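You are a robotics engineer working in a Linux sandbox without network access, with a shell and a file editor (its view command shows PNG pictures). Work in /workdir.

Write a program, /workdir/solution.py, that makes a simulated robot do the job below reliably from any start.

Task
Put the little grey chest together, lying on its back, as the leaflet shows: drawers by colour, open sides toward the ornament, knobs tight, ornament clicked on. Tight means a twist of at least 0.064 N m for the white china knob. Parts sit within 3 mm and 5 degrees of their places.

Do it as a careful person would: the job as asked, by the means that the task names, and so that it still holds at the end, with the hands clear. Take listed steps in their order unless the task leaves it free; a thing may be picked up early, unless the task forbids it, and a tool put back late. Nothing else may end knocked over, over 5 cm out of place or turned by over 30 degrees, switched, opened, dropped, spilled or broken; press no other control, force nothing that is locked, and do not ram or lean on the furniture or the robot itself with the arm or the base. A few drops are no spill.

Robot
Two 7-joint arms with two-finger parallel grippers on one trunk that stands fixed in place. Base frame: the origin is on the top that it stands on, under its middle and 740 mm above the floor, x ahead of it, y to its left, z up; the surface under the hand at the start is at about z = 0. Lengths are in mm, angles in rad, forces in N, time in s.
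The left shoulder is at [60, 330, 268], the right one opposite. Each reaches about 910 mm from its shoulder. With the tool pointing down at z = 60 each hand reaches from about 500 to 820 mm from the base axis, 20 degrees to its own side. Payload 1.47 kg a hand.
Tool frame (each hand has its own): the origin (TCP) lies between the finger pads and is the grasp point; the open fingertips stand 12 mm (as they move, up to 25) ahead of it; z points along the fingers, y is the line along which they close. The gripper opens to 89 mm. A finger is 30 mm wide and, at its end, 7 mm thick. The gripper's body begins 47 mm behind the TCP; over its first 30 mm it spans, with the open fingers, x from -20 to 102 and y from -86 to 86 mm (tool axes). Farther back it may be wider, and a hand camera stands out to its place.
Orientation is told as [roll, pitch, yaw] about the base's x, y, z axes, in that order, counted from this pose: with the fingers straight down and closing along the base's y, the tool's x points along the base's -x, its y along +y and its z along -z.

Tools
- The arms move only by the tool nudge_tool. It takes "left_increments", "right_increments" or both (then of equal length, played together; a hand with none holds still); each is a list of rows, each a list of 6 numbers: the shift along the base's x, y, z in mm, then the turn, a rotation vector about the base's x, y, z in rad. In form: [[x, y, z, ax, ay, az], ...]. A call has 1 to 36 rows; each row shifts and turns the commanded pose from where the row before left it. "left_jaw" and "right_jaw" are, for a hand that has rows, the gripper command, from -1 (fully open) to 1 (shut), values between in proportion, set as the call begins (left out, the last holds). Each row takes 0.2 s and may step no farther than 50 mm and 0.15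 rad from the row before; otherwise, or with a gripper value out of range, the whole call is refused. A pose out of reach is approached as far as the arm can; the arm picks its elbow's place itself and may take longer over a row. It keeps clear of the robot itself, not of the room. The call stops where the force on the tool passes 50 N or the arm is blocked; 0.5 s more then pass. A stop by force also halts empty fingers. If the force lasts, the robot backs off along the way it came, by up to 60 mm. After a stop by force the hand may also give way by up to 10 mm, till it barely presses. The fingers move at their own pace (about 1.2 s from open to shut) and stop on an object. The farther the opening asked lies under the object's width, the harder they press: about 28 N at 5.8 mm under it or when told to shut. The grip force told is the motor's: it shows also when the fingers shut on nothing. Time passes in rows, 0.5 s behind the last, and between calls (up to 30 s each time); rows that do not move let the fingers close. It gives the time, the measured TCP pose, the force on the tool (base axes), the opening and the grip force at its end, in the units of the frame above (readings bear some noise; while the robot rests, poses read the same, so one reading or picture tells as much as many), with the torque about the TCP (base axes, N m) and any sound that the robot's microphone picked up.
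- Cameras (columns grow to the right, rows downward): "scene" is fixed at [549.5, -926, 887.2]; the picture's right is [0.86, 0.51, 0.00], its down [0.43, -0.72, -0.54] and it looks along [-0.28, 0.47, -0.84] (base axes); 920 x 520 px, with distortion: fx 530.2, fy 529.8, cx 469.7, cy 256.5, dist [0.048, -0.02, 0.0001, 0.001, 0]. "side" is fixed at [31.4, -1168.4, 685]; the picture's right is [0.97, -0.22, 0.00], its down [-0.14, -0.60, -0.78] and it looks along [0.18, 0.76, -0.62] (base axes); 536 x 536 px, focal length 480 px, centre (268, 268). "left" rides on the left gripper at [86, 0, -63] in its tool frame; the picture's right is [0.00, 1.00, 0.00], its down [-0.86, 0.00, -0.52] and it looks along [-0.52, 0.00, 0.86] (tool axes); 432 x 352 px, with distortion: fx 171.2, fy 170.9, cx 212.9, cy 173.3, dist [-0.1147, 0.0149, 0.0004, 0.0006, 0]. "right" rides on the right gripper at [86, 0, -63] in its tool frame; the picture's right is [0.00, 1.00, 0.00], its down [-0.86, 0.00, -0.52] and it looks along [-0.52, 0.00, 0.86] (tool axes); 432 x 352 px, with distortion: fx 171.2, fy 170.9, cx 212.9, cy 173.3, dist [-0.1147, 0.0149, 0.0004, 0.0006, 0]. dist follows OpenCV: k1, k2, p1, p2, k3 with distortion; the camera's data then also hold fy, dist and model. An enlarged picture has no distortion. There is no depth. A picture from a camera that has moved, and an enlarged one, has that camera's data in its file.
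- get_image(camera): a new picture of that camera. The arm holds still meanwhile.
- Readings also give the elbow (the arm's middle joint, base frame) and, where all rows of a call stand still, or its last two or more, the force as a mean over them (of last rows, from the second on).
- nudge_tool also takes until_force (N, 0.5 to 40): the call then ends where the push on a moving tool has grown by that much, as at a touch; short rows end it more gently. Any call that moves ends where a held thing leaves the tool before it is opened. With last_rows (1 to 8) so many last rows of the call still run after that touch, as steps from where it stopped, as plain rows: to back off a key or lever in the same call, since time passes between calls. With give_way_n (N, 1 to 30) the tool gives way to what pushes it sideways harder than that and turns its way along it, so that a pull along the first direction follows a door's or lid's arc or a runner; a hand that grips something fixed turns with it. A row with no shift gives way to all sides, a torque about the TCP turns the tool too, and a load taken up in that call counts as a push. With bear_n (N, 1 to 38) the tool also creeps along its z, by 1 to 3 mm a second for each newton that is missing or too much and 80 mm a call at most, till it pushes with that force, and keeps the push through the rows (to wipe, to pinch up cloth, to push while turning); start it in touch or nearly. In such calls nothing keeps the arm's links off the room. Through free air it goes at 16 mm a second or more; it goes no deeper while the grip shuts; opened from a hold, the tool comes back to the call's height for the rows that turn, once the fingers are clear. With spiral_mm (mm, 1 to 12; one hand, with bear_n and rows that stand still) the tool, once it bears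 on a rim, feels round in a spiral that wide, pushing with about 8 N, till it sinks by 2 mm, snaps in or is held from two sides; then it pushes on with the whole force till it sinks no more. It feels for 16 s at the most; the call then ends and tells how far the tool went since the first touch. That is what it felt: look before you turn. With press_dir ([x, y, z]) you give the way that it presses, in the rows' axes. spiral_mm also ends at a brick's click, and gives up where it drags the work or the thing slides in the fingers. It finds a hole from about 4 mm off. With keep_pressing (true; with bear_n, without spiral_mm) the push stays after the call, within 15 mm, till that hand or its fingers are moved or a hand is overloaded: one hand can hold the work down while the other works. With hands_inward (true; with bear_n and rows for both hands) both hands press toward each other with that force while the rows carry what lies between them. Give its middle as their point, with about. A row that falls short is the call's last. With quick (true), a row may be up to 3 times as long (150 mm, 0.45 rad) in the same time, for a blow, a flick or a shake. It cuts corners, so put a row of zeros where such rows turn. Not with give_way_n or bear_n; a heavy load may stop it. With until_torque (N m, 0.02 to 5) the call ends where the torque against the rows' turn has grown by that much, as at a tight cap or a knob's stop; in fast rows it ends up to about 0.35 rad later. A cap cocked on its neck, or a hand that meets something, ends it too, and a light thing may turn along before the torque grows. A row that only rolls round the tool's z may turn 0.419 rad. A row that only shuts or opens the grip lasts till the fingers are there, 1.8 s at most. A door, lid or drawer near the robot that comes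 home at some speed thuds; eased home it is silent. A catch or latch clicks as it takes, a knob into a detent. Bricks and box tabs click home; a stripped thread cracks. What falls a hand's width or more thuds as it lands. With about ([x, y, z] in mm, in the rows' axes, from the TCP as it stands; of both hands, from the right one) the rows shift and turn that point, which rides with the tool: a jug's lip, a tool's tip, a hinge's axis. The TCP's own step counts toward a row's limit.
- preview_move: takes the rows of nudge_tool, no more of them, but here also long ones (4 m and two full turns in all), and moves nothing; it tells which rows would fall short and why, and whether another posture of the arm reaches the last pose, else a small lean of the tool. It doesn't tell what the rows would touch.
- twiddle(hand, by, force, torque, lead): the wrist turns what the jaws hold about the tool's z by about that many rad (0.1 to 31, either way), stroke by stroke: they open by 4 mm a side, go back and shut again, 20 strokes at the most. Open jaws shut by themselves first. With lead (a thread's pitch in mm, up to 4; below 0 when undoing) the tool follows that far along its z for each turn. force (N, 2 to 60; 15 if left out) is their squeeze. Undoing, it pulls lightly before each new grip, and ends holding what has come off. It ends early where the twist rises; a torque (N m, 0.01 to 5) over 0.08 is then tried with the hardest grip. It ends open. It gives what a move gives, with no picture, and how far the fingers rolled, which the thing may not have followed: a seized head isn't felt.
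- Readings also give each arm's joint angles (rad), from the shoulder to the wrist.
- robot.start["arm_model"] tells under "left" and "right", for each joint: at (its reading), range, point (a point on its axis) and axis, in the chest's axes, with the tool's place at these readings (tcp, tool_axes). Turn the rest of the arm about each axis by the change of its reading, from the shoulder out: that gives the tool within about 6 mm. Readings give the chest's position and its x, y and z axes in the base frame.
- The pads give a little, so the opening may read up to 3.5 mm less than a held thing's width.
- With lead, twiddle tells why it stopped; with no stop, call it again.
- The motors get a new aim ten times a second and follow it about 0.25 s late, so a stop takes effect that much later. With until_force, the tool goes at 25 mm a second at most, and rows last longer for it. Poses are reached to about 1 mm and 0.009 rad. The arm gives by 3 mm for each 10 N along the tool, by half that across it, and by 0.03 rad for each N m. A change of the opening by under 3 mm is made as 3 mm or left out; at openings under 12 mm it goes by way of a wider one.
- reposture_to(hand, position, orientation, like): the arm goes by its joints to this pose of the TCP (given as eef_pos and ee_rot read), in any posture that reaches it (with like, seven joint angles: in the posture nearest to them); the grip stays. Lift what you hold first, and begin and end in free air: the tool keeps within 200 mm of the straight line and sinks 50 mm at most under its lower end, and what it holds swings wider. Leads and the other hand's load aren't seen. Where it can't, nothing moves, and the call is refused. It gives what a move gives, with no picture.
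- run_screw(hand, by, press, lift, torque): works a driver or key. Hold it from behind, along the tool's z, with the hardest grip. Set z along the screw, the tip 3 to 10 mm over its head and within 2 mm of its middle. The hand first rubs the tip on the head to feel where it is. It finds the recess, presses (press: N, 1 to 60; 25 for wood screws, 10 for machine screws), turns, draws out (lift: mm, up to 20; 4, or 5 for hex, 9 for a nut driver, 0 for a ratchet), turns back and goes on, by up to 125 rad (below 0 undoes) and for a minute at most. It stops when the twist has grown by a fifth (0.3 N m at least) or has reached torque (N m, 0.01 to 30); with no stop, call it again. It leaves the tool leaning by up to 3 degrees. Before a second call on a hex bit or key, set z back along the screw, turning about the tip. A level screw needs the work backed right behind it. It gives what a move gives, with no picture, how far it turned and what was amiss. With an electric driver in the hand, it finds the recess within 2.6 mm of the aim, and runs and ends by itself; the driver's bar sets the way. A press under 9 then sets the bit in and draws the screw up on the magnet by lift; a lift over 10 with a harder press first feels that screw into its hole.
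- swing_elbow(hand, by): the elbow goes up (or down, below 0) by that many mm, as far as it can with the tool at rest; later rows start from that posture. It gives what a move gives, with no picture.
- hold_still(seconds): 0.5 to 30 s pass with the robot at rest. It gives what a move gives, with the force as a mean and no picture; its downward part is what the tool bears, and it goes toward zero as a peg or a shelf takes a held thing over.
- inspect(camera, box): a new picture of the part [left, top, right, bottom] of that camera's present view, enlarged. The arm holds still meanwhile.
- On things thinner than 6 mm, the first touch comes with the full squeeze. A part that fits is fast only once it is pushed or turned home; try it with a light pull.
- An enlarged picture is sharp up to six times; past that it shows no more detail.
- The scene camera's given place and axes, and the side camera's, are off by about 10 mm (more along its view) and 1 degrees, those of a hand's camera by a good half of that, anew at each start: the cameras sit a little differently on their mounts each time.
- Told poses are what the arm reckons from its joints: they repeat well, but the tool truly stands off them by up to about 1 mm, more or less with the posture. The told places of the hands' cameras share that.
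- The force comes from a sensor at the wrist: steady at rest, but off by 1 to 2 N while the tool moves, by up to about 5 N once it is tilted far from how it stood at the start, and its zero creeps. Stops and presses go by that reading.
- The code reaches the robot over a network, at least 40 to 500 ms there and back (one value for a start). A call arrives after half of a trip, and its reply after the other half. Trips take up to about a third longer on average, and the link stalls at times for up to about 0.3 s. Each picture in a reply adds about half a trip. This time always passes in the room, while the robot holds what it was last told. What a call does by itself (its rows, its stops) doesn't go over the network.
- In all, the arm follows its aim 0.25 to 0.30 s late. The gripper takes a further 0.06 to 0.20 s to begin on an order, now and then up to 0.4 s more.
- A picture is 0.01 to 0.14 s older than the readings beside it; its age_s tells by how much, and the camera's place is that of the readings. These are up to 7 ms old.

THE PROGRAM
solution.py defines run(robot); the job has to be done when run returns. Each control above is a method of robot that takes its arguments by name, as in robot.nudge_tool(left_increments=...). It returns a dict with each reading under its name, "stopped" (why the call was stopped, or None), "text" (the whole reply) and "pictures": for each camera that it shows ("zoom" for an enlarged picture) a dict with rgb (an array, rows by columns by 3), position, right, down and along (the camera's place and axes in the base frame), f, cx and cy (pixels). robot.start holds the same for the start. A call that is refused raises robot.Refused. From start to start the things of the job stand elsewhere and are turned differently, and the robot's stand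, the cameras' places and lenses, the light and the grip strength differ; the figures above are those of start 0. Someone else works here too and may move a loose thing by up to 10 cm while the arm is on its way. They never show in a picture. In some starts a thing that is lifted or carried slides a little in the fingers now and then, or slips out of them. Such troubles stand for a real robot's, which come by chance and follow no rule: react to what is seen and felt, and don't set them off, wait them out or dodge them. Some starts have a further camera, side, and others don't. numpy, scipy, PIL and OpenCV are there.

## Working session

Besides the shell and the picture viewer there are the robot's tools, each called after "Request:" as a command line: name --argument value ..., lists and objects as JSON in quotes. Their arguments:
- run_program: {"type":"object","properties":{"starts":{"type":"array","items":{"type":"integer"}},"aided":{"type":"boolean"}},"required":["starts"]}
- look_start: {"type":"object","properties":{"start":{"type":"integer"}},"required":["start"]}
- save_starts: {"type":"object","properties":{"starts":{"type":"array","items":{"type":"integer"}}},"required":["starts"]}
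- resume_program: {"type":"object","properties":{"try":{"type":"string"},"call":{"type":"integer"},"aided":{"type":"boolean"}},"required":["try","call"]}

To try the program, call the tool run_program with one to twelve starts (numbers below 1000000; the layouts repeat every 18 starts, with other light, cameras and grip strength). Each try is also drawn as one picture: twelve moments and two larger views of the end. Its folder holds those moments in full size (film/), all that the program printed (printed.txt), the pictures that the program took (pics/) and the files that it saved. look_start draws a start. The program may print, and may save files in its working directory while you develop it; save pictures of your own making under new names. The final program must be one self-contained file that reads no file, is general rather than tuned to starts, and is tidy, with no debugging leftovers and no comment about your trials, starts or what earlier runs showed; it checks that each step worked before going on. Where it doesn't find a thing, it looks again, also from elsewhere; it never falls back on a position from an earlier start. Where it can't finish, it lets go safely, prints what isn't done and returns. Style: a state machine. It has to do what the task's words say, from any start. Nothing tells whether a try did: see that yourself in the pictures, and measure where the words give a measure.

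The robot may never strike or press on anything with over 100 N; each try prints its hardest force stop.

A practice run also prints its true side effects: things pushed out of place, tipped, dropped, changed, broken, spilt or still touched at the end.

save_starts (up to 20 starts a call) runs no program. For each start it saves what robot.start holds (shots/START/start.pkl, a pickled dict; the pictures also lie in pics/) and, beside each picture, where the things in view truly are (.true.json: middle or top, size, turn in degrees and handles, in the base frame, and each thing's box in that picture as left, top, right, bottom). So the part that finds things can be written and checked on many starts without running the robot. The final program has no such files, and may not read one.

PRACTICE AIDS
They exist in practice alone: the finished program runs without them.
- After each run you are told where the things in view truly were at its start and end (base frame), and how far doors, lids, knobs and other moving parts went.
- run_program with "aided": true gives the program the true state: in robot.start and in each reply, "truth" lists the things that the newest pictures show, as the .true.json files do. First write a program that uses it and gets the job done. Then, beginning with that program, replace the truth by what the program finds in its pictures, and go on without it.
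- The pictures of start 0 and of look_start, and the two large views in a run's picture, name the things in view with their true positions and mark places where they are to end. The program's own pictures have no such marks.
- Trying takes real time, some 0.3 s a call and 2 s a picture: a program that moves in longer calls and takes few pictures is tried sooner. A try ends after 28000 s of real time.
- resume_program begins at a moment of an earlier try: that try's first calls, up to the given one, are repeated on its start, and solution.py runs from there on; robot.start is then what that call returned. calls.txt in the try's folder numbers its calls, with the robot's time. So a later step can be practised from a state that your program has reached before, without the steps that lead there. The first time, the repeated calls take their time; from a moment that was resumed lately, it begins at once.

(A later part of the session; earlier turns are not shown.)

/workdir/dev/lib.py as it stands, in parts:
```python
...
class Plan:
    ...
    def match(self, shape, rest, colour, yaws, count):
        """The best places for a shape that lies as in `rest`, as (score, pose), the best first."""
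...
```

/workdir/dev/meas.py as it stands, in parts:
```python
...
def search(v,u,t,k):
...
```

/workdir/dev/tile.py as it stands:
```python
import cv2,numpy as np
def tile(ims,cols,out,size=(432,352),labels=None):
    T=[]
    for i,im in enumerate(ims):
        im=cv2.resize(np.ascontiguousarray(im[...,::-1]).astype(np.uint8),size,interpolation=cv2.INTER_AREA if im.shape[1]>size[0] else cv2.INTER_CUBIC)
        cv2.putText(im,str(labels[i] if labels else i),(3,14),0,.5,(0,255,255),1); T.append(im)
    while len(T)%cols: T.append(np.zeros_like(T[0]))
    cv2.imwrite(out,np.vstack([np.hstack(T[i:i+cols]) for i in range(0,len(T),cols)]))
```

View /workdir/runs/024_start2/film.png

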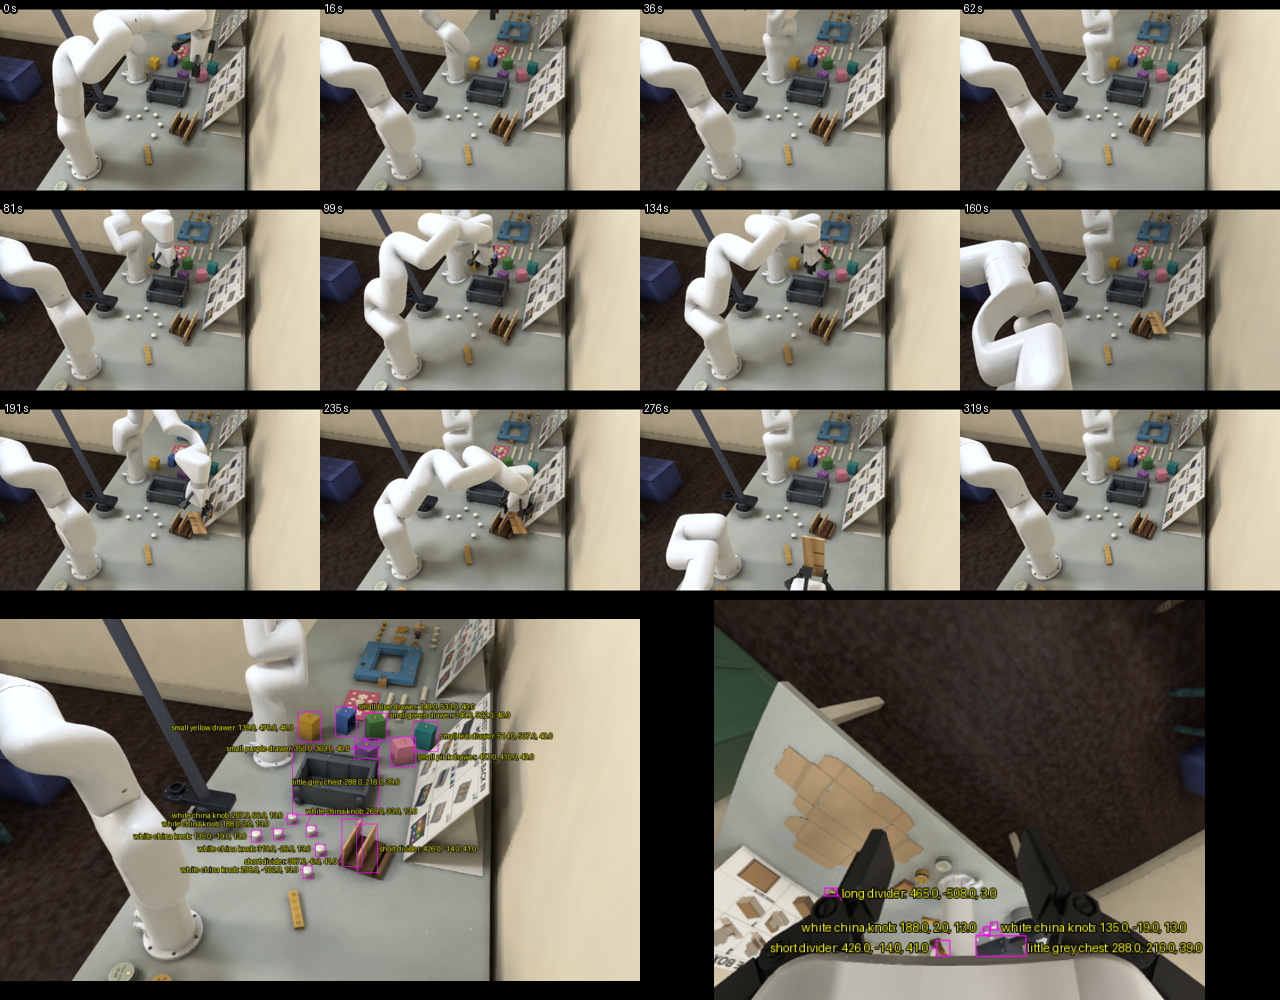

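```bash
cd /workdir && python dev/calls.py 024_start2 104 124 q | cut -c1-420; python dev/calls.py 024_start2 150 162 q | cut -c1-330
```

```text
104 inspect r {'camera': 'right', 'box': [74, 0, 336, 214]} 
105 nudge_t r 5r [ -5.62  -1.88 -52.56][0 0 1] until_force=15 -> t232.7 [468.0, 95.0, 58.7] [0.117, 0.0, 1.89] F[0.0, -0.2, -0.1] T[0.02, 0.0, 0.0] w81.6 q[ 0.72  0.67  0.09  1.57 -0.    1.    2.04] right joints allow a turn about the tool's z of: [1.396, -5.585]
106 nudge_t r 9r [ -3.55  -1.26 -31.92][0 0 0] until_force=6 -> t235.1 [463.9, 94.0, 26.5] [0.117, 0.0, 1.89] F[0.0, 0.1, -0.2] T[-0.02, 0.0, 0.01] w81.6 q[ 0.72  0.72  0.08  1.6  -0.    0.93  2.04] right joints allow a turn about the tool's z of: [1.396, -5.585]
107 nudge_t r 1r [0. 0. 0.][0 0 0] right_jaw=1.0 -> t237.1 [464.0, 94.0, 26.9] [0.117, 0.0, 1.89] F[0.0, -0.2, 0.3] T[0.02, 0.0, 0.01] w66.0 q[ 0.72  0.71  0.08  1.6  -0.    0.93  2.04] right joints allow a turn about the tool's z of: [1.396, -5.585]
108 nudge_t r 7r [ 9.47  3.14 84.12][0 0 0]  -> t239.1 [474.0, 96.0, 111.6] [0.115, -0.002, 1.89] F[0.0, -0.2, -0.5] T[0.05, 0.01, -0.01] w66.0 q[0.72 0.61 0.08 1.51 0.01 1.12 2.04] right joints allow a turn about the tool's z of: [1.222, -5.585]
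109 nudge_t r 6r [  0.22  -0.01 128.87][0 0 0]  -> t240.9 [474.1, 96.2, 239.9] [0.117, 0.0, 1.89] F[0.2, -0.5, -0.9] T[0.1, 0.05, -0.01] w66.0 q[0.72 0.53 0.08 1.27 0.01 1.45 2.04] right joints allow a turn about the tool's z of: [1.047, -5.411]
110 repostu r to [427. 159. 635.] like [ 0.99 -0.04 -0.19  1.45  0.67  0.79  2.12] -> t243.7 [427.9, 159.3, 633.0] [-0.482, -1.059, 1.862] F[-0.1, 0.3, 0.3] T[-0.11, 0.02, -0.03] w66.0 q[ 0.85 -0.04 -0.04  1.46  0.69  0.78  2.12] 
111 repostu r to [ 451. -169.  873.] like [ 1.26 -0.61 -0.45  1.64  1.33  0.12  2.2 ] -> t246.3 [450.9, -168.2, 872.7] [2.299, -0.817, -1.257] F[-0.8, 0.8, 1.2] T[-0.14, 0.18, -0.14] w66.0 q[ 1.27 -0.61 -0.45  1.64  1.3   0.12  2.22] 
112 repostu r to [ 552. -385.  608.] like [ 1.53 -1.18 -0.72  1.83  1.99 -0.54  2.28] REFUSED it found no way there; nothing moved
113 repostu r to [ 514. -334.  787.] like [ 1.4  -0.9  -0.58  1.74  1.65 -0.21  2.25] -> t247.8 [514.2, -333.6, 787.3] [2.017, -0.159, -1.14] F[-0.7, 0.5, 1.8] T[-0.12, 0.27, -0.11] w66.0 q[ 1.39 -0.89 -0.58  1.74  1.65 -0.2   2.27] 
114 repostu r to [ 552. -385.  608.] like [ 1.53 -1.18 -0.72  1.83  1.99 -0.54  2.28] -> t249.8 [552.2, -384.7, 607.6] [1.686, 0.455, -1.039] F[-0.5, 0.5, 1.4] T[-0.15, 0.24, -0.11] w66.0 q[ 1.52 -1.17 -0.72  1.82  2.02 -0.52  2.26] 
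115 repostu r to [ 385. -271.  340.] like [ 1.8  -1.75 -0.98  2.01  2.65 -1.2   2.36] -> t251.6 [384.5, -270.3, 340.0] [0.0, 1.36, -1.568] F[-0.2, 0.3, 0.3] T[-0.13, -0.01, -0.03] w66.0 q[ 1.77 -1.7  -1.04  2.    2.72 -1.18  2.29] 
116 repostu r to [ 460. -257.  240.] like [ 1.91 -1.74 -1.31  1.79  2.65 -1.16  2.  ] -> t253.0 [460.2, -256.9, 239.5] [0.002, 1.359, -1.569] F[-0.5, 0.4, 0.4] T[-0.15, -0.02, -0.07] w66.0 q[ 1.91 -1.73 -1.32  1.79  2.67 -1.15  1.98] 
117 preview r 2r [  -0.08   83.16 -211.62][0 0 0]  every row is in reach
118 nudge_t r 7r [  -0.08    0.04 -153.84][0 0 0]  -> t254.1 [460.4, -256.6, 236.2] [0.223, 1.348, -1.349] F[-0.3, 0.3, 0.1] T[-0.11, -0.02, -0.04] w66.0 q[ 1.9  -1.74 -1.32  1.8   2.64 -1.15  1.95] right joints allow a turn about the tool's z of: [1.396, -5.236] | the right wrist leant on something, up to 53 N | hardest press of base, trunk or arm so far: 51 N | stops so far: 1 | stopped in row 3 (right hand): the a
119 repostu r to [ 430. -317.  240.] like [ 1.77 -1.79 -1.27  1.81  2.65 -1.29  2.  ] -> t256.0 [430.0, -316.9, 240.3] [0.014, 1.362, -1.557] F[-0.3, 0.5, 0.4] T[-0.16, -0.02, -0.04] w66.0 q[ 1.76 -1.75 -1.31  1.81  2.7  -1.27  1.95] the right wrist leant on something, up to 23 N | hardest press of base, trunk or arm so far: 51 N | stops so far: 1
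120 preview r 2r [   0.     83.16 -211.94][0 1 0]  every row is in reach
121 nudge_t r 7r [   0.      0.04 -154.16][0 1 0]  -> t257.2 [429.1, -317.1, 221.3] [0.201, 1.342, -1.372] F[-0.5, 0.7, 0.3] T[-0.14, -0.02, -0.08] w66.0 q[ 1.75 -1.78 -1.33  1.82  2.66 -1.27  1.9 ] right joints allow a turn about the tool's z of: [1.571, -5.061] | the right wrist leant on something, up to 55 N | hardest press of base, trunk or arm so far: 53 N | stops so far: 2 | stopped in row 4 (right hand): the a
122 repostu r to [ 430. -347.  240.] like [ 1.77 -1.8  -1.25  1.74  2.65 -1.37  1.98] -> t260.0 [429.9, -346.8, 239.8] [-0.019, 1.358, -1.587] F[-0.6, 0.6, 0.4] T[-0.15, -0.03, -0.08] w66.0 q[ 1.75 -1.74 -1.31  1.73  2.71 -1.35  1.92] the right wrist leant on something, up to 7 N | hardest press of base, trunk or arm so far: 53 N | stops so far: 2
123 preview r 2r [   0.04   83.12 -211.74][ 0 -1  0]  every row is in reach
124 nudge_t r 7r [   0.04   -0.   -153.96][ 0 -1  0]  -> t261.2 [429.1, -347.1, 222.7] [0.207, 1.339, -1.36] F[-0.5, 0.3, 0.4] T[-0.14, -0.02, -0.07] w66.0 q[ 1.74 -1.77 -1.32  1.75  2.67 -1.35  1.87] right joints allow a turn about the tool's z of: [1.571, -5.061] | the right wrist leant on something, up to 53 N | hardest press of base, trunk or arm so far: 53 N | stops so far: 3 | stopped in row 4 (right hand): the
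150 preview r 2r [  -0.04   83.08 -211.82][0 0 0]  every row is in reach
151 nudge_t r 7r [  -0.04   -0.04 -154.04][0 0 0]  -> t293.8 [459.8, -406.8, 230.9] [0.216, 1.337, -1.354] F[-0.2, 0.2, 0.3] T[-0.12, -0.02, -0.03] w66.0 q[ 1.86 -1.74 -1.28  1.42  2.68 -1.55  1.79] right joints allow a turn about the tool's z of: [1.571, -5.061] | the right wrist leant on something, up to 54 N | hardest press o
152 repostu r to [ 460. -407.  240.] like [ 1.88 -1.77 -1.21  1.41  2.65 -1.57  1.9 ] -> t294.9 [459.7, -406.7, 239.7] [0.024, 1.358, -1.548] F[-0.4, 0.4, 0.1] T[-0.11, -0.02, -0.06] w66.0 q[ 1.86 -1.72 -1.28  1.41  2.71 -1.55  1.84] the right wrist leant on something, up to 6 N | hardest press of base, trunk or arm so far: 54 N
153 preview r 2r [   0.12   83.08 -211.7 ][0 1 0]  every row is in reach
154 nudge_t r 7r [   0.12   -0.04 -153.92][0 1 0]  -> t296.1 [459.2, -406.7, 229.3] [0.236, 1.333, -1.337] F[-0.2, 0.3, 0.3] T[-0.12, -0.02, -0.03] w66.0 q[ 1.85 -1.74 -1.28  1.42  2.68 -1.54  1.79] right joints allow a turn about the tool's z of: [1.571, -5.061] | the right wrist leant on something, up to 53 N | hardest press o
155 nudge_t r 36r [   0.      0.   -142.32][0 0 0] until_force=4 -> t304.1 [459.7, -407.5, 84.7] [0.207, 1.341, -1.365] F[-0.3, 0.4, 0.2] T[-0.12, -0.01, -0.04] w66.0 q[ 1.87 -1.86 -1.58  1.28  2.65 -1.52  1.44] right joints allow a turn about the tool's z of: [1.92, -4.538] | the right wrist leant on something, up to 54 N | har
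156 nudge_t r 22r [  0.     0.   -86.98][0 0 0] until_force=4 -> t306.6 [459.5, -407.5, 50.5] [0.22, 1.334, -1.354] F[-0.3, -0.1, 0.1] T[-0.09, -0.02, -0.05] w66.0 q[ 1.9  -1.87 -1.66  1.21  2.66 -1.52  1.34] right joints allow a turn about the tool's z of: [1.92, -4.538] | the right wrist leant on something, up to 29 N | hardes
157 nudge_t r 1r [0. 0. 0.][0 0 0] right_jaw=-0.71 -> t307.6 [459.4, -407.7, 50.6] [0.218, 1.334, -1.354] F[-0.3, 0.3, 0.6] T[-0.1, -0.02, -0.04] w76.0 q[ 1.9  -1.87 -1.66  1.21  2.66 -1.52  1.34] right joints allow a turn about the tool's z of: [1.92, -4.538] | hardest press of base, trunk or arm so far: 54 N | stops so far: 14
158 nudge_t r 10r [  0.     0.   189.46][0 0 0]  -> t310.3 [459.9, -407.4, 240.3] [0.218, 1.332, -1.356] F[-0.2, 0.4, 0.6] T[-0.11, -0.01, -0.03] w76.0 q[ 1.83 -1.58 -1.45  1.4   2.86 -1.5   1.65] right joints allow a turn about the tool's z of: [1.571, -5.061] | hardest press of base, trunk or arm so far: 54 N | stops so far: 1
159 repostu r to [ 284. -887.  451.] like [ 0.8  -1.17 -1.09  1.47  2.15 -0.77  1.24] -> t312.4 [284.0, -887.3, 451.4] [1.287, -0.162, -2.072] F[-0.1, 0.4, 1.2] T[0.07, 0.13, -0.04] w76.0 q[ 0.8  -1.17 -1.08  1.47  2.14 -0.78  1.25] hardest press of base, trunk or arm so far: 54 N | stops so far: 14
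160 repostu r to [ -28. -808.  849.] like [-0.23 -0.76 -0.72  1.53  1.43 -0.05  0.83] -> t314.4 [-27.2, -807.4, 848.9] [-2.709, -0.962, 1.436] F[-0.9, 1.2, 1.6] T[0.29, 0.14, 0.05] w76.0 q[-0.25 -0.75 -0.72  1.54  1.4  -0.04  0.87] hardest press of base, trunk or arm so far: 54 N | stops so far: 14
161 repostu r to [  47. -843.  740.] like [-1.27 -0.34 -0.36  1.6   0.72  0.68  0.41] -> t316.3 [47.1, -843.4, 739.7] [-1.38, 0.345, 0.483] F[0.1, 0.8, 1.0] T[0.13, 0.06, -0.03] w76.0 q[-1.23 -0.35 -0.39  1.6   0.69  0.67  0.42] hardest press of base, trunk or arm so far: 54 N | stops so far: 14
162 repostu r to [-273. -703.  330.] like [-2.3   0.07  0.    1.66  0.    1.41  0.  ] -> t319.1 [-272.5, -704.1, 329.9] [-0.004, -0.002, 0.843] F[-0.2, -0.2, -0.5] T[0.03, -0.02, -0.01] w76.0 q[-2.22  0.08 -0.08  1.66  0.01  1.41 -0.  ] hardest press of base, trunk or arm so far: 54 N | stops so far: 14
```

```bash
cd /workdir && for s in 1 4 8; do echo == $s; python - <<EOF
import json,numpy as np
n=0
for l in open('runs/024_start$s/log.jsonl'):
    d=json.loads(l); r=d['reply']
    if r.get('stopped') and d['name']=='nudge_tool' and ('blocked' in r['stopped'] or 'limit' in r['stopped']):
        h='left' if 'left_increments' in d['kw'] else 'right'
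        print(d['n'],h,r[h+'_eef_pos'],r[h+'_ee_rot'],r[h+'_force'],np.round(r[h+'_joint angles'],2),r[h+'_elbow'],r['stopped'][:90]); n+=1
        if n>5: break
EOF
done
```

```text
== 1
166 left [507.5, 27.3, 157.3] [-0.487, -0.499, -1.223] [-0.7, 0.0, -0.1] [ 0.86  0.46 -0.62  1.82  0.96  1.32  1.62] [192.0, 222.0, 512.1] stopped in row 4 (left hand): the force on the tool passed its limit at 50 N (the readings
560 left [411.7, -178.4, 150.4] [2.14, 1.571, 2.922] [-0.4, -1.9, 0.0] [ 0.69  0.99 -0.22  1.36  1.54  1.86 -2.37] [279.0, 165.1, 385.0] stopped in row 6 (left hand): the arm was blocked (hand on something outside); the command
565 left [369.1, -248.0, 94.3] [-1.676, 1.539, -0.902] [-0.2, -1.7, 0.0] [ 0.75  1.14 -0.1   1.24  1.57  1.7  -2.42] [274.8, 138.0, 342.0] stopped in row 5 (left hand): the arm was blocked (hand on something outside); the command
571 left [379.3, -245.1, 90.6] [-1.693, 1.537, -0.922] [-1.0, -2.0, 0.0] [ 0.74  1.18 -0.11  1.19  1.57  1.72 -2.4 ] [279.1, 139.8, 332.8] stopped in row 5 (left hand): the arm was blocked (hand on something outside); the command
577 left [379.6, -246.8, 91.7] [-1.684, 1.536, -0.913] [-0.2, -1.7, 0.4] [ 0.72  1.18 -0.08  1.18  1.55  1.7  -2.4 ] [280.9, 142.0, 332.0] stopped in row 5 (left hand): the arm was blocked (hand on something outside); the command
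583 left [379.2, -246.4, 92.4] [-1.735, 1.534, -0.963] [-0.1, -1.8, 0.3] [ 0.73  1.18 -0.1   1.18  1.56  1.72 -2.4 ] [280.2, 139.8, 332.1] stopped in row 5 (left hand): the arm was blocked (hand on something outside); the command
== 4
895 left [433.0, 121.5, 70.8] [-2.61, 1.562, -1.04] [0.8, 0.4, 0.8] [ 0.67  0.9  -0.78  2.3   1.79  2.14 -2.94] [281.0, 200.9, 420.0] stopped in row 5 (left hand): the arm was blocked (hand on something outside); the command
900 left [431.8, 121.9, 70.6] [-2.512, 1.564, -0.944] [0.7, 0.1, -0.2] [ 0.67  0.9  -0.78  2.3   1.78  2.14 -2.94] [281.1, 200.9, 420.2] stopped in row 5 (left hand): the arm was blocked (hand on something outside); the command
905 left [431.2, 121.5, 70.0] [2.309, 1.569, -2.4] [0.3, 0.2, 0.2] [ 0.68  0.9  -0.78  2.31  1.79  2.13 -2.93] [280.0, 200.0, 421.1] stopped in row 5 (left hand): the arm was blocked (hand on something outside); the command
910 left [430.6, 122.8, 70.0] [2.416, 1.571, -2.295] [0.7, -0.1, -0.9] [ 0.68  0.9  -0.78  2.31  1.78  2.13 -2.94] [279.9, 200.9, 422.0] stopped in row 4 (left hand): the arm was blocked (hand on something outside); the command
915 left [431.9, 122.4, 70.4] [-2.244, 1.562, -0.672] [-0.2, -0.5, -1.7] [ 0.68  0.9  -0.78  2.3   1.79  2.14 -2.94] [281.0, 199.9, 419.9] stopped in row 5 (left hand): the arm was blocked; the commanded pose is now the measured 
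920 left [431.7, 121.3, 69.7] [2.925, 1.571, -1.785] [0.0, -0.5, -0.4] [ 0.68  0.9  -0.78  2.3   1.79  2.13 -2.93] [280.0, 201.0, 421.0] stopped in row 4 (left hand): the arm was blocked (hand on something outside); the command
== 8
```

```bash
cd /workdir && cat > dev/show.py <<'EOF'
import sys,re
run,pat=sys.argv[1],sys.argv[2]; on=False
for l in open(f'/workdir/runs/{run}/notes.txt'):
    m=re.match(r'\[(\d+)s n(\d+) c(\d+).*\] (\w+) (.*)',l)
    if m:
        on=bool(re.search(pat,m[5]))
        if on and m[4] not in('RECOVER','NEXT'): print(f'[{m[1]}s n{m[2]} c{m[3]}] {m[4]}')
    elif on and not re.match(r'\s+(anyhow|held|chest|aimed|first|down|press)' if len(sys.argv)<4 else sys.argv[3],l): print(re.sub(r' +',' ',l.rstrip()).replace('0.','.')[:150])
EOF
python dev/show.py 024_start1 'pink' | head -40; python dev/show.py 024_start4 'purple' | head -60;  python dev/show.py 024_start8 'green' | head -30
```

```text
[1046s n505 c501] PICK
 errand left [-.29 -.25 -. 2.26 . 1.12 -.63] 24 28 False [442. 443. .]
 seen .83 82 [ .715 .488 . . . -.005]
 close .89 395 [-.737 -.277 .425 .001 .004 .009]
 grip 56.2 [-.04 .24 .34] [ .3 -.1 .5]
 DROP pink drawer 169
!!! PICK: the pink drawer left the fingers
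[1077s n521 c517] FIND_PART
 find pink drawer [(.84, .86, 71, [-1.0, .0, .0]), (.83, .83, 75, [1.0, .0, .0]), (.73, .55, 60, [.0, -1.0, .0]), (.72, .44, 104, [.0, 1.0, .0]), (.61
 examined True 6 4 [414. 377. 28.] [414.5 377.5 28.2] [-1. . .]
[1107s n539 c535] PICK
 errand left [-.05 -.38 -. 2.38 . 1.14 -1.46] 10 -32 True [409. 412. 28.]
 seen .97 66 [ .008 -.516 . . -. -.002]
 close .95 248 [-.566 .558 .479 .005 . .002]
 grip 48.5 [-.06 .12 -.18] [.2 . .3]
[1138s n551 c547] SET_ASIDE
!!! SET_ASIDE: the left hand fell short: stopped in row 4 (left hand): the force on the tool changed by as much as was asked; the commanded pose now l
[1146s n556 c552] REROUTE
[1146s n556 c552] SET_ASIDE
!!! SET_ASIDE: the left hand fell short: stopped in row 6 (left hand): the arm was blocked (hand on something outside); the commanded pose is now the 
[1153s n560 c556] REROUTE
[1153s n560 c556] SET_ASIDE
!!! SET_ASIDE: the left hand fell short: stopped in row 5 (left hand): the arm was blocked (hand on something outside); the commanded pose is now the 
[1162s n565 c561] REROUTE
[1162s n565 c561] SET_ASIDE
!!! SET_ASIDE: the left hand fell short: stopped in row 5 (left hand): the arm was blocked (hand on something outside); the commanded pose is now the 
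[1172s n571 c567] REROUTE
[1172s n571 c567] SET_ASIDE
!!! SET_ASIDE: the left hand fell short: stopped in row 5 (left hand): the arm was blocked (hand on something outside); the commanded pose is now the 
[1182s n577 c573] REROUTE
[1182s n577 c573] SET_ASIDE
!!! SET_ASIDE: the left hand fell short: stopped in row 5 (left hand): the arm was blocked (hand on something outside); the commanded pose is now the 
[1192s n583 c579] REROUTE
[1192s n583 c579] SET_ASIDE
!!! SET_ASIDE: the left hand fell short: stopped in row 5 (left hand): the arm was blocked (hand on something outside); the commanded pose is now the 
[1202s n589 c585] REROUTE
[1202s n589 c585] SET_ASIDE
!!! SET_ASIDE: the left hand fell short: stopped in row 5 (left hand): the arm was blocked (hand on something outside); the commanded pose is now the 
[1212s n595 c591] REROUTE
[1212s n595 c591] SET_ASIDE
[1616s n805 c795] PICK
 errand right [ .79 -.21 . 2.23 . 1.12 .72] 9 27 False [346. -4. .]
 seen .92 82 [-.645 .253 . . . -.003]
 close .96 385 [-.277 -.485 .284 -.001 -.002 .002]
 grip .0 [-.02 -.68 .64] [ .6 -.1 1. ]
!!! PICK: the fingers closed to 0 mm, not on the purple drawer
[1653s n823 c813] FIND_PART
 find purple drawer [(.74, .88, 112, [.0, .0, 1.0]), (.65, .42, 133, [.0, 1.0, .0]), (.64, .54, 95, [.0, -1.0, .0]), (.57, .56, 126, [1.0, .0, .0]), (
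 examined True 6 4 [278. -32. 35.] [278.2 -31.8 35. ] [. . 1.]
[1687s n842 c832] PICK
 errand right [ .94 -.34 . 2.35 . 1.13 .91] 28 27 False [278. -32. .]
 seen .91 82 [-.289 .006 . . . .005]
 close .95 385 [-.303 -.539 .21 -.001 -.004 .002]
 grip 56.4 [.02 .06 .04] [.8 .4 1.2]
 DROP purple drawer 87
!!! PICK: the purple drawer left the fingers
[1721s n855 c845] FIND_PART
 find purple drawer [(.76, .85, 111, [1.0, .0, .0]), (.75, .9, 114, [-1.0, .0, .0]), (.67, .49, 136, [.0, 1.0, .0]), (.65, .61, 95, [.0, -1.0, .0]), (
 examined True 6 4 [311. -89. 28.] [31.7 -89.2 28.3] [-1. . .]
[1754s n873 c863] PICK
 errand left [ 1.04 .15 . 1.83 . 1.17 -.19] 9 -5 True [299. -56. 28.]
 seen .97 59 [ .166 -.273 . -. -. -.001]
 close .97 223 [-.421 -.145 .129 . -.001 .001]
 grip 48.5 [-.45 -.06 -.18] [-.2 1.1 2.3]
[1802s n890 c880] SET_ASIDE
!!! SET_ASIDE: the left hand fell short: stopped in row 5 (left hand): the arm was blocked (hand on something outside); the commanded pose is now the 
[1814s n895 c885] REROUTE
[1814s n895 c885] SET_ASIDE
!!! SET_ASIDE: the left hand fell short: stopped in row 5 (left hand): the arm was blocked (hand on something outside); the commanded pose is now the 
[1824s n900 c890] REROUTE
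[1824s n900 c890] SET_ASIDE
!!! SET_ASIDE: the left hand fell short: stopped in row 5 (left hand): the arm was blocked (hand on something outside); the commanded pose is now the 
[1833s n905 c895] REROUTE
[1833s n905 c895] SET_ASIDE
!!! SET_ASIDE: the left hand fell short: stopped in row 4 (left hand): the arm was blocked (hand on something outside); the commanded pose is now the 
[1843s n910 c900] REROUTE
[1843s n910 c900] SET_ASIDE
!!! SET_ASIDE: the left hand fell short: stopped in row 5 (left hand): the arm was blocked; the commanded pose is now the measured one
[1852s n915 c905] REROUTE
[1852s n915 c905] SET_ASIDE
!!! SET_ASIDE: the left hand fell short: stopped in row 4 (left hand): the arm was blocked (hand on something outside); the commanded pose is now the 
[1862s n920 c910] REROUTE
[1862s n920 c910] SET_ASIDE
!!! SET_ASIDE: the left hand fell short: stopped in row 4 (left hand): the arm was blocked (hand on something outside); the commanded pose is now the 
[1872s n925 c915] REROUTE
[1872s n925 c915] SET_ASIDE
!!! SET_ASIDE: the left hand fell short: stopped in row 5 (left hand): the arm was blocked (hand on something outside); the commanded pose is now the 
[1881s n930 c920] REROUTE
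[1881s n930 c920] SET_ASIDE
!!! SET_ASIDE: the left hand fell short: stopped in row 4 (left hand): the arm was blocked (hand on something outside); the commanded pose is now the 
[1891s n935 c925] REROUTE
[1891s n935 c925] SET_ASIDE
!!! SET_ASIDE: the left hand fell short: stopped in row 4 (left hand): the arm was blocked (hand on something outside); the commanded pose is now the 
[1900s n940 c930] REROUTE
[1900s n940 c930] SET_ASIDE
!!! SET_ASIDE: the left hand fell short: stopped in row 5 (left hand): the arm was blocked; the commanded pose is now the measured one
[1910s n945 c935] FINISH
[1230s n532 c527] PICK
 errand left [ 1.24 -.14 . 2.16 . 1.12 1.53] 28 28 False [197. -77. .]
 seen .9 65 [.048 1.487 . . . .012]
 close .97 283 [-.248 -.404 .173 .001 -. -.003]
 grip 56.9 [ .2 -.57 .24] [ .7 .2 -.2]
 DROP green drawer 72
!!! PICK: the green drawer left the fingers
[1274s n551 c546] FIND_PART
 find green drawer [(.74, .81, 115, [.0, 1.0, .0]), (.7, .71, 82, [.0, -1.0, .0]), (.62, .6, 78, [-1.0, .0, .0]), (.62, .6, 74, [1.0, .0, .0]), (.55, 
 examined True 6 4 [238. -64. 24.] [238. -64.6 24.3] [. 1. .]
[1322s n573 c568] PICK
 errand right [ 1.37 -.61 -.54 2.51 . 1.17 -1.55] 28 23 True [211. -42. 24.]
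 seen .96 108 [-.419 .979 . . . .002]
 close .94 446 [ .381 -.118 .104 .001 .002 .001]
 grip 56.9 [-.02 .98 -.34] [ .3 -.4 1.7]
[1361s n586 c581] SET_ASIDE
 aside [ .68 .18 -.17] [-.6 .1 1.2] [40. -45. 24.]
[1383s n594 c589] PICK
 errand right [ 1.39 .67 -.62 1.19 . 1.79 -.76] 13 18 True [40. -45. 24.]
 seen .94 84 [ .173 -1.574 . . -. -.003]
 close .96 390 [ .57 -.065 1.183 -.002 -. .003]
 grip 56.9 [-.55 .06 -.8 ] [-.1 .1 .9]
[1416s n609 c604] SET_ASIDE
!!! SET_ASIDE: the right hand fell short: stopped in row 3 (right hand): the force on the tool changed by as much as was asked; the commanded pose now
[1424s n613 c608] REROUTE
[1424s n613 c608] SET_ASIDE
!!! SET_ASIDE: the right hand fell short: stopped in row 3 (right hand): the force on the tool changed by as much as was asked; the commanded pose now
[1436s n619 c614] REROUTE
[1436s n619 c614] SET_ASIDE
 refused 3 [ 1.53 -1.03 -1.27 2.67 . .51 -1.3 ] [ 1.05 .38 .35 1.75 -.9 1.76 2.38]
```

```bash
cd /workdir && cat dev/util.py; ls runs/024_start1/film runs/024_start4/film runs/024_start8/film; ls runs/024_start4/pics | tail -8
```

```text
from load import *
import lib
from lib import *
from tile import tile
import pickle,time
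class _R:
    def __init__(s,st): s.start=st
def arms_at(start,state):
    A=[Arm(_R(start),n) for n in('left','right')]
    for a in A: a.reply=state
    return A
def balls_at(start,state): return np.vstack([a.body() for a in arms_at(start,state)])
def mkview(e,mount=np.eye(4),start=None):
    return View(e['pic'],mount,balls_at(start or e['start'],e['state']))
def draw(v,items,k=2,others=(),crop=None):
    im=cv2.resize(np.clip(v.image,0,255).astype(np.uint8),None,fx=k,fy=k,interpolation=cv2.INTER_CUBIC)
    allu=[]
    for shape,pose in items:
        E=Edges(v,v.pose,shape,pose,[o for o in others if o[1] is not pose],pose)
        if not len(E.pixels): continue
        o,c=E.nearest(.8); ok=(c>.25)&(abs(o)<2.5*np.hypot(.35,.12*E.scale)); allu.append(E.pixels)
        for u,g in zip(E.pixels,ok): cv2.circle(im,tuple(int(x) for x in ((u+.5)*k-.5)*16),20,(0,255,0) if g else (255,0,0),-1,cv2.LINE_AA,4)
    if crop and allu:
        u=np.vstack(allu)*k; c=(u.min(0)+u.max(0))/2; h=max((u.max(0)-u.min(0)).max()/2+15,60)
        im=cv2.getRectSubPix(im,(int(h*2.45),int(h*2)),tuple(c))
    return im
def pstr(T): return f'{T[:3,3].round(2)} rot {Rotation.from_matrix(T[:3,:3]).as_euler("xyz").round(4)}'
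def mstr(M): return f'{M[:3,3].round(2)} {(turn_of(M[:3,:3])*1e3).round(1)}'
runs/024_start1/film:
00_0s.png
01_40s.png
02_73s.png
03_117s.png
04_200s.png
05_291s.png
06_418s.png
07_591s.png
08_811s.png
09_953s.png
10_1120s.png
11_1278s.png

runs/024_start4/film:
00_0s.png
01_53s.png
02_102s.png
03_175s.png
04_292s.png
05_457s.png
06_699s.png
07_910s.png
08_1125s.png
09_1317s.png
10_1632s.png
11_1934s.png

runs/024_start8/film:
00_0s.png
01_36s.png
02_93s.png
03_158s.png
04_261s.png
05_373s.png
06_575s.png
07_806s.png
08_1004s.png
09_1177s.png
10_1450s.png
11_1655s.png
935_right.json
935_right.png
936_zoom.json
936_zoom.png
947_left.json
947_left.png
948_zoom.json
948_zoom.png
```

```bash
cd /workdir && python - <<'EOF'
import json,numpy as np
from scipy.spatial.transform import Rotation
np.set_printoptions(suppress=True,precision=2,linewidth=200)
def show(run,ns):
    for l in open(f'runs/{run}/log.jsonl'):
        d=json.loads(l); r=d['reply']
        if d['n'] in ns and d['name'] in('nudge_tool','reposture_to') and 'text' in r:
            k=d['kw']; h=k.get('hand') or ('left' if 'left_increments' in k else 'right')
            R=Rotation.from_euler('xyz',r[h+'_ee_rot']).as_matrix()*[-1,1,-1]
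            print(run,d['n'],d['name'][:5],h,r[h+'_eef_pos'],'x',R[:,0],'z',R[:,2],'F',r[h+'_force'],'T',r[h+'_ft_torque'],np.round(r[h+'_joint angles'],2), np.sum(k.get(h+'_increments',[[0]*6]),axis=0)[:3])
            print('     ',' | '.join(x for x in r['text'].split('\n') if 'leant' in x or 'stopped' in x or 'heard' in x or 'short' in x)[:250])
show('024_start4',range(891,896)); show('024_start1',list(range(163,167))+list(range(553,561))); show('024_start8',range(610,614))
EOF
```

```text
024_start4 891 repos left [225.9, 44.1, 340.3] x [ 0.33 -0.94  0.  ] z [ 0. -0. -1.] F [-0.2, -0.2, -1.1] T [0.02, -0.04, 0.0] [ 1.03 -0.5   0.01  2.19  0.01  1.45 -0.2 ] [0 0 0]
      
024_start4 892 repos left [431.3, 121.8, 239.8] x [-0.  0.  1.] z [-0. -1.  0.] F [-0.1, 0.0, -1.4] T [-0.17, 0.0, 0.02] [ 1.04  0.3  -1.21  2.47  1.6   1.88 -2.6 ] [0 0 0]
      
024_start4 894 nudge left [429.9, 121.8, 103.7] x [-0. -0.  1.] z [-0. -1. -0.] F [0.2, -0.4, -1.2] T [-0.15, 0.01, -0.01] [ 0.74  0.8  -0.86  2.36  1.76  2.12 -2.88] [  -0.52    0.23 -136.92]
      
024_start4 895 nudge left [433.0, 121.5, 70.8] x [-0.    0.01  1.  ] z [-0.   -1.    0.01] F [0.8, 0.4, 0.8] T [-0.12, 0.02, -0.07] [ 0.67  0.9  -0.78  2.3   1.79  2.14 -2.94] [  0.04   0.23 -40.28]
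      the left wrist leant on something, up to 47 N | stopped in row 5 (left hand): the arm was blocked (hand on something outside); the commanded pose is now the measured one
024_start1 163 repos left [308.6, 113.8, 340.1] x [-0.56 -0.83 -0.01] z [ 0.01  0.   -1.  ] F [0.2, 0.2, 0.1] T [-0.03, 0.05, 0.0] [ 0.74 -0.51 -0.02  2.2  -0.01  1.45 -1.44] [0 0 0]
      
024_start1 164 repos left [507.3, 26.6, 239.7] x [-0.3   0.83 -0.48] z [-0.3  -0.56 -0.78] F [-0.8, -0.5, 0.1] T [0.06, -0.1, 0.03] [ 0.9   0.35 -0.67  1.73  0.88  1.44  1.76] [0 0 0]
      
024_start1 166 nudge left [507.5, 27.3, 157.3] x [-0.3   0.83 -0.48] z [-0.3  -0.56 -0.78] F [-0.7, 0.0, -0.1] T [-0.02, -0.08, 0.05] [ 0.86  0.46 -0.62  1.82  0.96  1.32  1.62] [ -0.07   0.1  -96.19]
      stopped in row 4 (left hand): the force on the tool passed its limit at 50 N (the readings are from after the stop); the commanded pose is now the measured one
024_start1 553 repos left [292.4, -130.2, 240.0] x [-0.  0.  1.] z [-1. -0. -0.] F [-0.1, -1.5, 0.0] T [-0.02, -0.05, -0.23] [ 0.96  1.14 -0.61  0.94  1.52  2.57 -2.29] [0 0 0]
      
024_start1 555 nudge left [292.4, -130.3, 104.1] x [-0.  0.  1.] z [-1.   -0.01 -0.  ] F [-0.1, -1.4, 0.0] T [-0.02, -0.05, -0.2] [ 0.89  1.42 -0.53  0.75  1.45  2.46 -2.42] [  -0.01    0.08 -137.  ]
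      
024_start1 556 nudge left [292.7, -129.9, 88.8] x [ 0. -0.  1.] z [-1.  0.  0.] F [-0.3, -1.7, 1.9] T [-0.02, 0.0, -0.23] [ 0.86  1.48 -0.5   0.67  1.45  2.45 -2.4 ] [ -0.01   0.12 -40.44]
      stopped in row 4 (left hand): the force on the tool changed by as much as was asked; the commanded pose now lies on the row's line, as far along as the tool got
024_start1 557 nudge left [292.0, -130.1, 240.0] x [-0. -0.  1.] z [-1.  0. -0.] F [0.1, -2.0, -0.1] T [-0.01, -0.05, -0.31] [ 0.92  1.12 -0.51  0.93  1.45  2.54 -2.28] [ -0.33  -0.1  151.2 ]
      
024_start1 558 repos left [412.6, -177.7, 240.0] x [0.   0.01 1.  ] z [-0.71 -0.71  0.  ] F [-0.3, -1.7, 0.4] T [0.05, -0.1, -0.16] [ 0.71  0.82 -0.26  1.42  1.57  1.89 -2.25] [0 0 0]
      
024_start1 560 nudge left [411.7, -178.4, 150.4] x [-0.  0.  1.] z [-0.71 -0.7  -0.  ] F [-0.4, -1.9, 0.0] T [0.02, -0.06, -0.17] [ 0.69  0.99 -0.22  1.36  1.54  1.86 -2.37] [  -0.08    0.04 -137.  ]
      the left wrist leant on something, up to 17 N | stopped in row 6 (left hand): the arm was blocked (hand on something outside); the commanded pose is now the measured one
024_start8 610 repos right [314.4, -10.4, 239.9] x [ 0.52 -0.    0.85] z [ 0.85 -0.   -0.52] F [-0.4, 0.6, -0.9] T [-0.13, -0.08, -0.03] [ 0.02 -1.03  1.23  2.73 -0.    0.43  1.25] [0 0 0]
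      
024_start8 612 nudge right [313.8, -9.9, 154.8] x [ 0.52 -0.    0.85] z [ 0.85 -0.   -0.52] F [-0.1, 0.4, -0.5] T [-0.11, -0.03, -0.01] [-0.14 -1.03  1.54  2.78  0.04  0.24  1.43] [ -0.22   0.16 -85.15]
      
024_start8 613 nudge right [314.0, -10.0, 137.5] x [0.52 0.   0.85] z [ 0.85  0.   -0.52] F [-0.4, 0.4, -0.6] T [-0.11, -0.06, -0.02] [-0.18 -1.03  1.61  2.78  0.06  0.21  1.46] [  0.02  -0.04 -39.99]
      stopped in row 3 (right hand): the force on the tool changed by as much as was asked; the commanded pose now lies on the row's line, as far along as the tool got
```

```bash
cd /workdir && python - <<'EOF'
import cv2,numpy as np,glob
ims=[cv2.imread(f) for f in ['runs/024_start4/film/11_1934s.png','runs/024_start1/film/11_1278s.png','runs/024_start8/film/10_1450s.png','runs/024_start8/film/11_1655s.png']]
print([i.shape for i in ims])
ims=[cv2.resize(i,(800,452)) for i in ims]
cv2.imwrite('v/a.png',np.vstack([np.hstack(ims[:2]),np.hstack(ims[2:])]))
EOF
```

```text
[(400, 640, 3), (400, 640, 3), (400, 640, 3), (400, 640, 3)]
```

View /workdir/v/a.png

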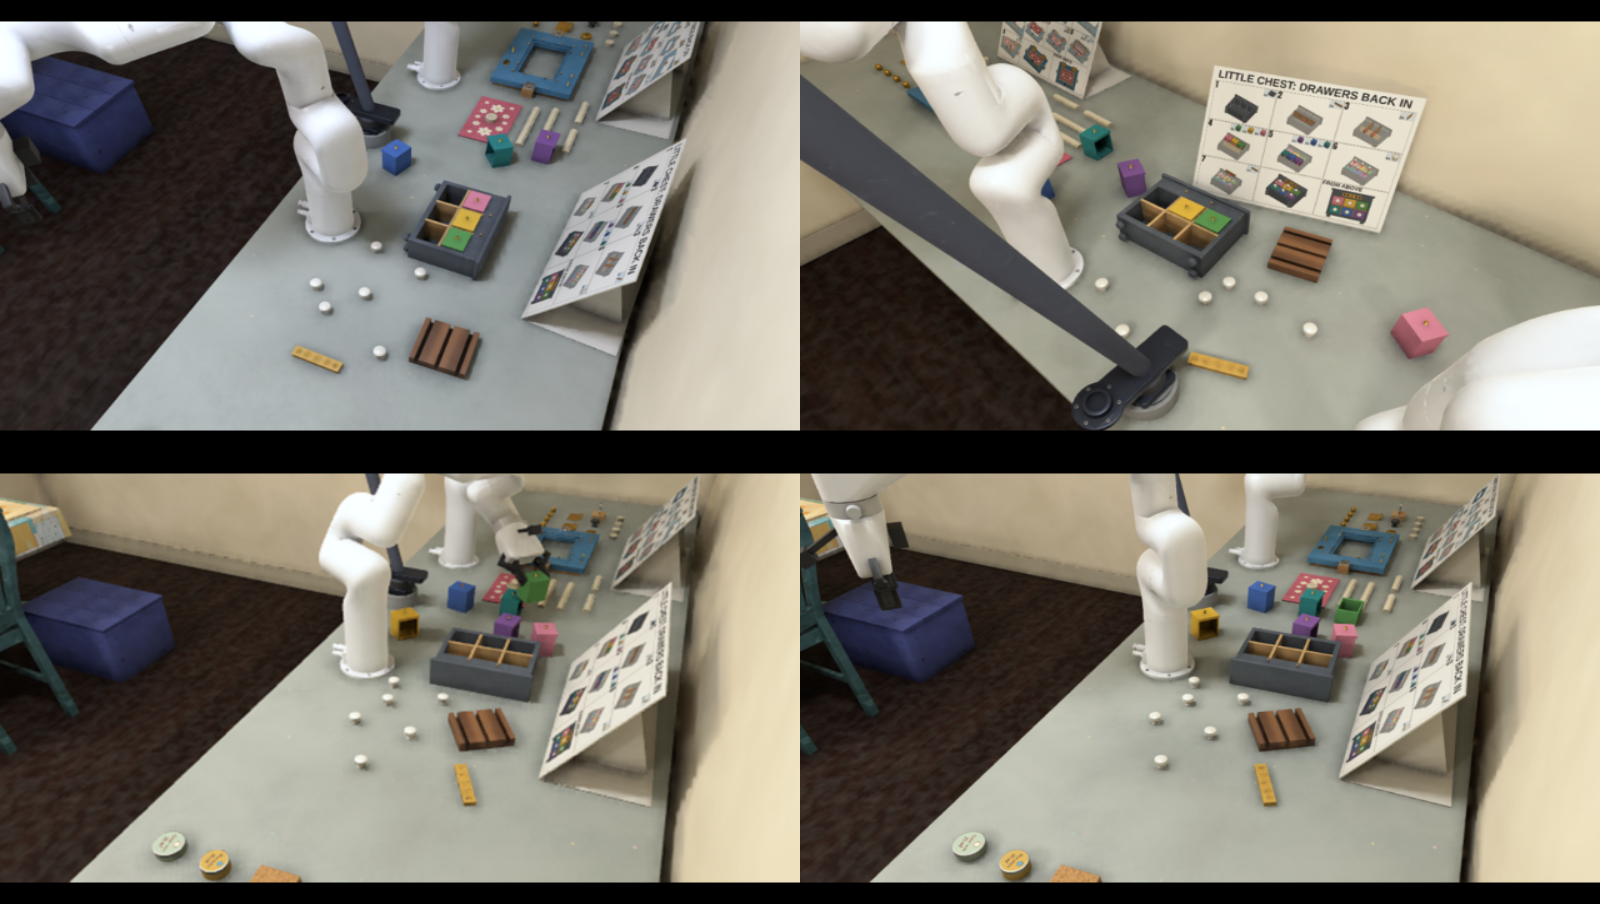

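```bash
cd /workdir && cat > dev/stops.py <<'EOF'
import json,sys,numpy as np
from scipy.spatial.transform import Rotation
np.set_printoptions(suppress=True,precision=2,linewidth=200)
def show(run,a,b):
    for l in open(f'/workdir/runs/{run}/log.jsonl'):
        d=json.loads(l); r=d['reply']
        if a<=d['n']<=b and d['name'] in('nudge_tool','reposture_to') and 'text' in r:
            k=d['kw']; h=k.get('hand') or ('left' if 'left_increments' in k else 'right')
            if not (r['stopped'] and k.get('until_force',99)>6.5 or 'leant' in r['text'] or 'short' in r['text'].split('truth')[0]): continue
            R=Rotation.from_euler('xyz',r[h+'_ee_rot']).as_matrix()*[-1,1,-1]
            print(d['n'],d['name'][:5],h[0],np.round(r[h+'_eef_pos']),'x',R[:,0],'z',R[:,2],'F',r[h+'_force'],'w',r[h+'_width'],np.round(r[h+'_joint angles'],2),'el',np.round(r[h+'_elbow']), np.sum(k.get(h+'_increments',[[0]*6]),axis=0)[:3].round(),' | '.join(x.replace('the force on the tool','F').replace('stopped in ','') for x in r['text'].split('\n') if not x.startswith('truth') and ('leant' in x or 'stopped' in x or 'heard' in x or 'short' in x))[:110])
show(sys.argv[1],int(sys.argv[2]),int(sys.argv[3]))
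EOF
python dev/stops.py 024_start8 600 740; echo; python dev/stops.py 024_start11 0 740; echo;  python dev/stops.py 024_start14 0 740
```

```text
613 nudge r [314. -10. 138.] x [0.52 0.   0.85] z [ 0.85  0.   -0.52] F [-0.4, 0.4, -0.6] w 56.9 [-0.18 -1.03  1.61  2.78  0.06  0.21  1.46] el [-179. -232.  416.] [  0.  -0. -40.] row 3 (right hand): F changed by as much as was asked; the commanded pose now lies on the row's line, as far a
619 nudge r [400. -96. 145.] x [-0.01  0.53  0.85] z [ 0.    0.85 -0.53] F [0.7, 0.5, 0.8] w 56.9 [ 1.7  -1.03 -1.6   2.72 -0.05  0.31 -1.48] el [ 145. -573.  417.] [ -0.   0. -40.] row 3 (right hand): F changed by as much as was asked; the commanded pose now lies on the row's line, as far a
626 nudge r [340.  50. 135.] x [ 0.37 -0.37  0.85] z [ 0.6  -0.6  -0.52] F [-0.6, 0.5, 0.9] w 57.2 [ 1.05  0.54  0.32  1.81 -0.93  1.62  2.54] el [ 141. -154.  494.] [  0.  -0. -40.] row 4 (right hand): F changed by as much as was asked; the commanded pose now lies on the row's line, as far a
641 nudge r [340.  51. 135.] x [ 0.37 -0.37  0.85] z [ 0.6  -0.6  -0.52] F [-0.6, 0.6, 1.4] w 57.2 [ 1.51  1.13 -0.39  1.08  2.62 -1.51 -0.94] el [ 97. -46. 350.] [ -0.   0. -40.] row 5 (right hand): F changed by as much as was asked; the commanded pose now lies on the row's line, as far a
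651 nudge r [400. -96. 142.] x [0.   0.52 0.85] z [ 0.    0.85 -0.52] F [0.5, 0.6, 1.6] w 56.9 [ 2.07 -1.31 -1.56  2.2   2.54 -0.59  2.23] el [ 241. -554.  344.] [  0.   0. -40.] row 4 (right hand): F changed by as much as was asked; the commanded pose now lies on the row's line, as far a
665 nudge r [400. -65. 131.] x [-0.01  0.52  0.85] z [ 0.01  0.85 -0.52] F [0.5, 0.4, 1.1] w 56.9 [ 1.87 -0.96 -1.62  2.7   0.24  0.19 -1.69] el [ 182. -546.  433.] [ -0.  -0. -40.] row 4 (right hand): F changed by as much as was asked; the commanded pose now lies on the row's line, as far a
672 nudge r [340.  81. 134.] x [ 0.37 -0.37  0.85] z [ 0.6  -0.61 -0.52] F [-0.8, -0.3, 0.8] w 56.9 [ 1.13  0.62  0.27  1.67 -0.92  1.66  2.51] el [ 138. -132.  476.] [  0.  -0. -40.] row 4 (right hand): F changed by as much as was asked; the commanded pose now lies on the row's line, as far a
677 nudge r [315.  20. 136.] x [ 0.53 -0.    0.85] z [ 0.85 -0.   -0.53] F [0.0, 0.6, -0.4] w 56.9 [-0.27 -0.94  1.6   2.67 -0.26  0.26  1.7 ] el [-155. -216.  439.] [  0.   0. -40.] row 4 (right hand): F changed by as much as was asked; the commanded pose now lies on the row's line, as far a
694 nudge r [401. -66. 126.] x [-0.    0.52  0.85] z [ 0.    0.85 -0.52] F [0.2, -0.1, 1.3] w 56.9 [ 2.15 -1.3  -1.61  2.2   2.5  -0.5   2.26] el [ 260. -537.  346.] [  0.   0. -40.] row 4 (right hand): F changed by as much as was asked; the commanded pose now lies on the row's line, as far a

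221 nudge l [ 511. -157.   87.] x [ 0.51 -0.51  0.69] z [-0.32 -0.86 -0.4 ] F [0.6, -0.7, 1.3] w 21.6 [ 2.79 -1.57 -1.81  1.63 -0.38  0.64 -0.7 ] el [353. 383. 256.] [ -0.  -0. -40.] the left wrist leant on something, up to 9 N
223 nudge l [ 511. -156.  240.] x [ 0.52 -0.51  0.69] z [-0.33 -0.86 -0.39] F [1.2, -0.2, 0.0] w 22.0 [ 2.75 -1.35 -1.64  1.65 -0.3   0.74 -0.51] el [345. 390. 328.] [  0.  -0. 153.] the left wrist leant on something, up to 4 N

330 nudge l [292. -87. 189.] x [-0.  0.  1.] z [-0.71 -0.71 -0.  ] F [1.0, 0.4, 0.3] w 66.1 [ 2.45 -1.62 -1.73  2.2  -0.05  0.84 -1.7 ] el [319. 476. 244.] [ -0.   0. -40.] row 4 (left hand): F changed by as much as was asked; the commanded pose now lies on the row's line, as far al
```

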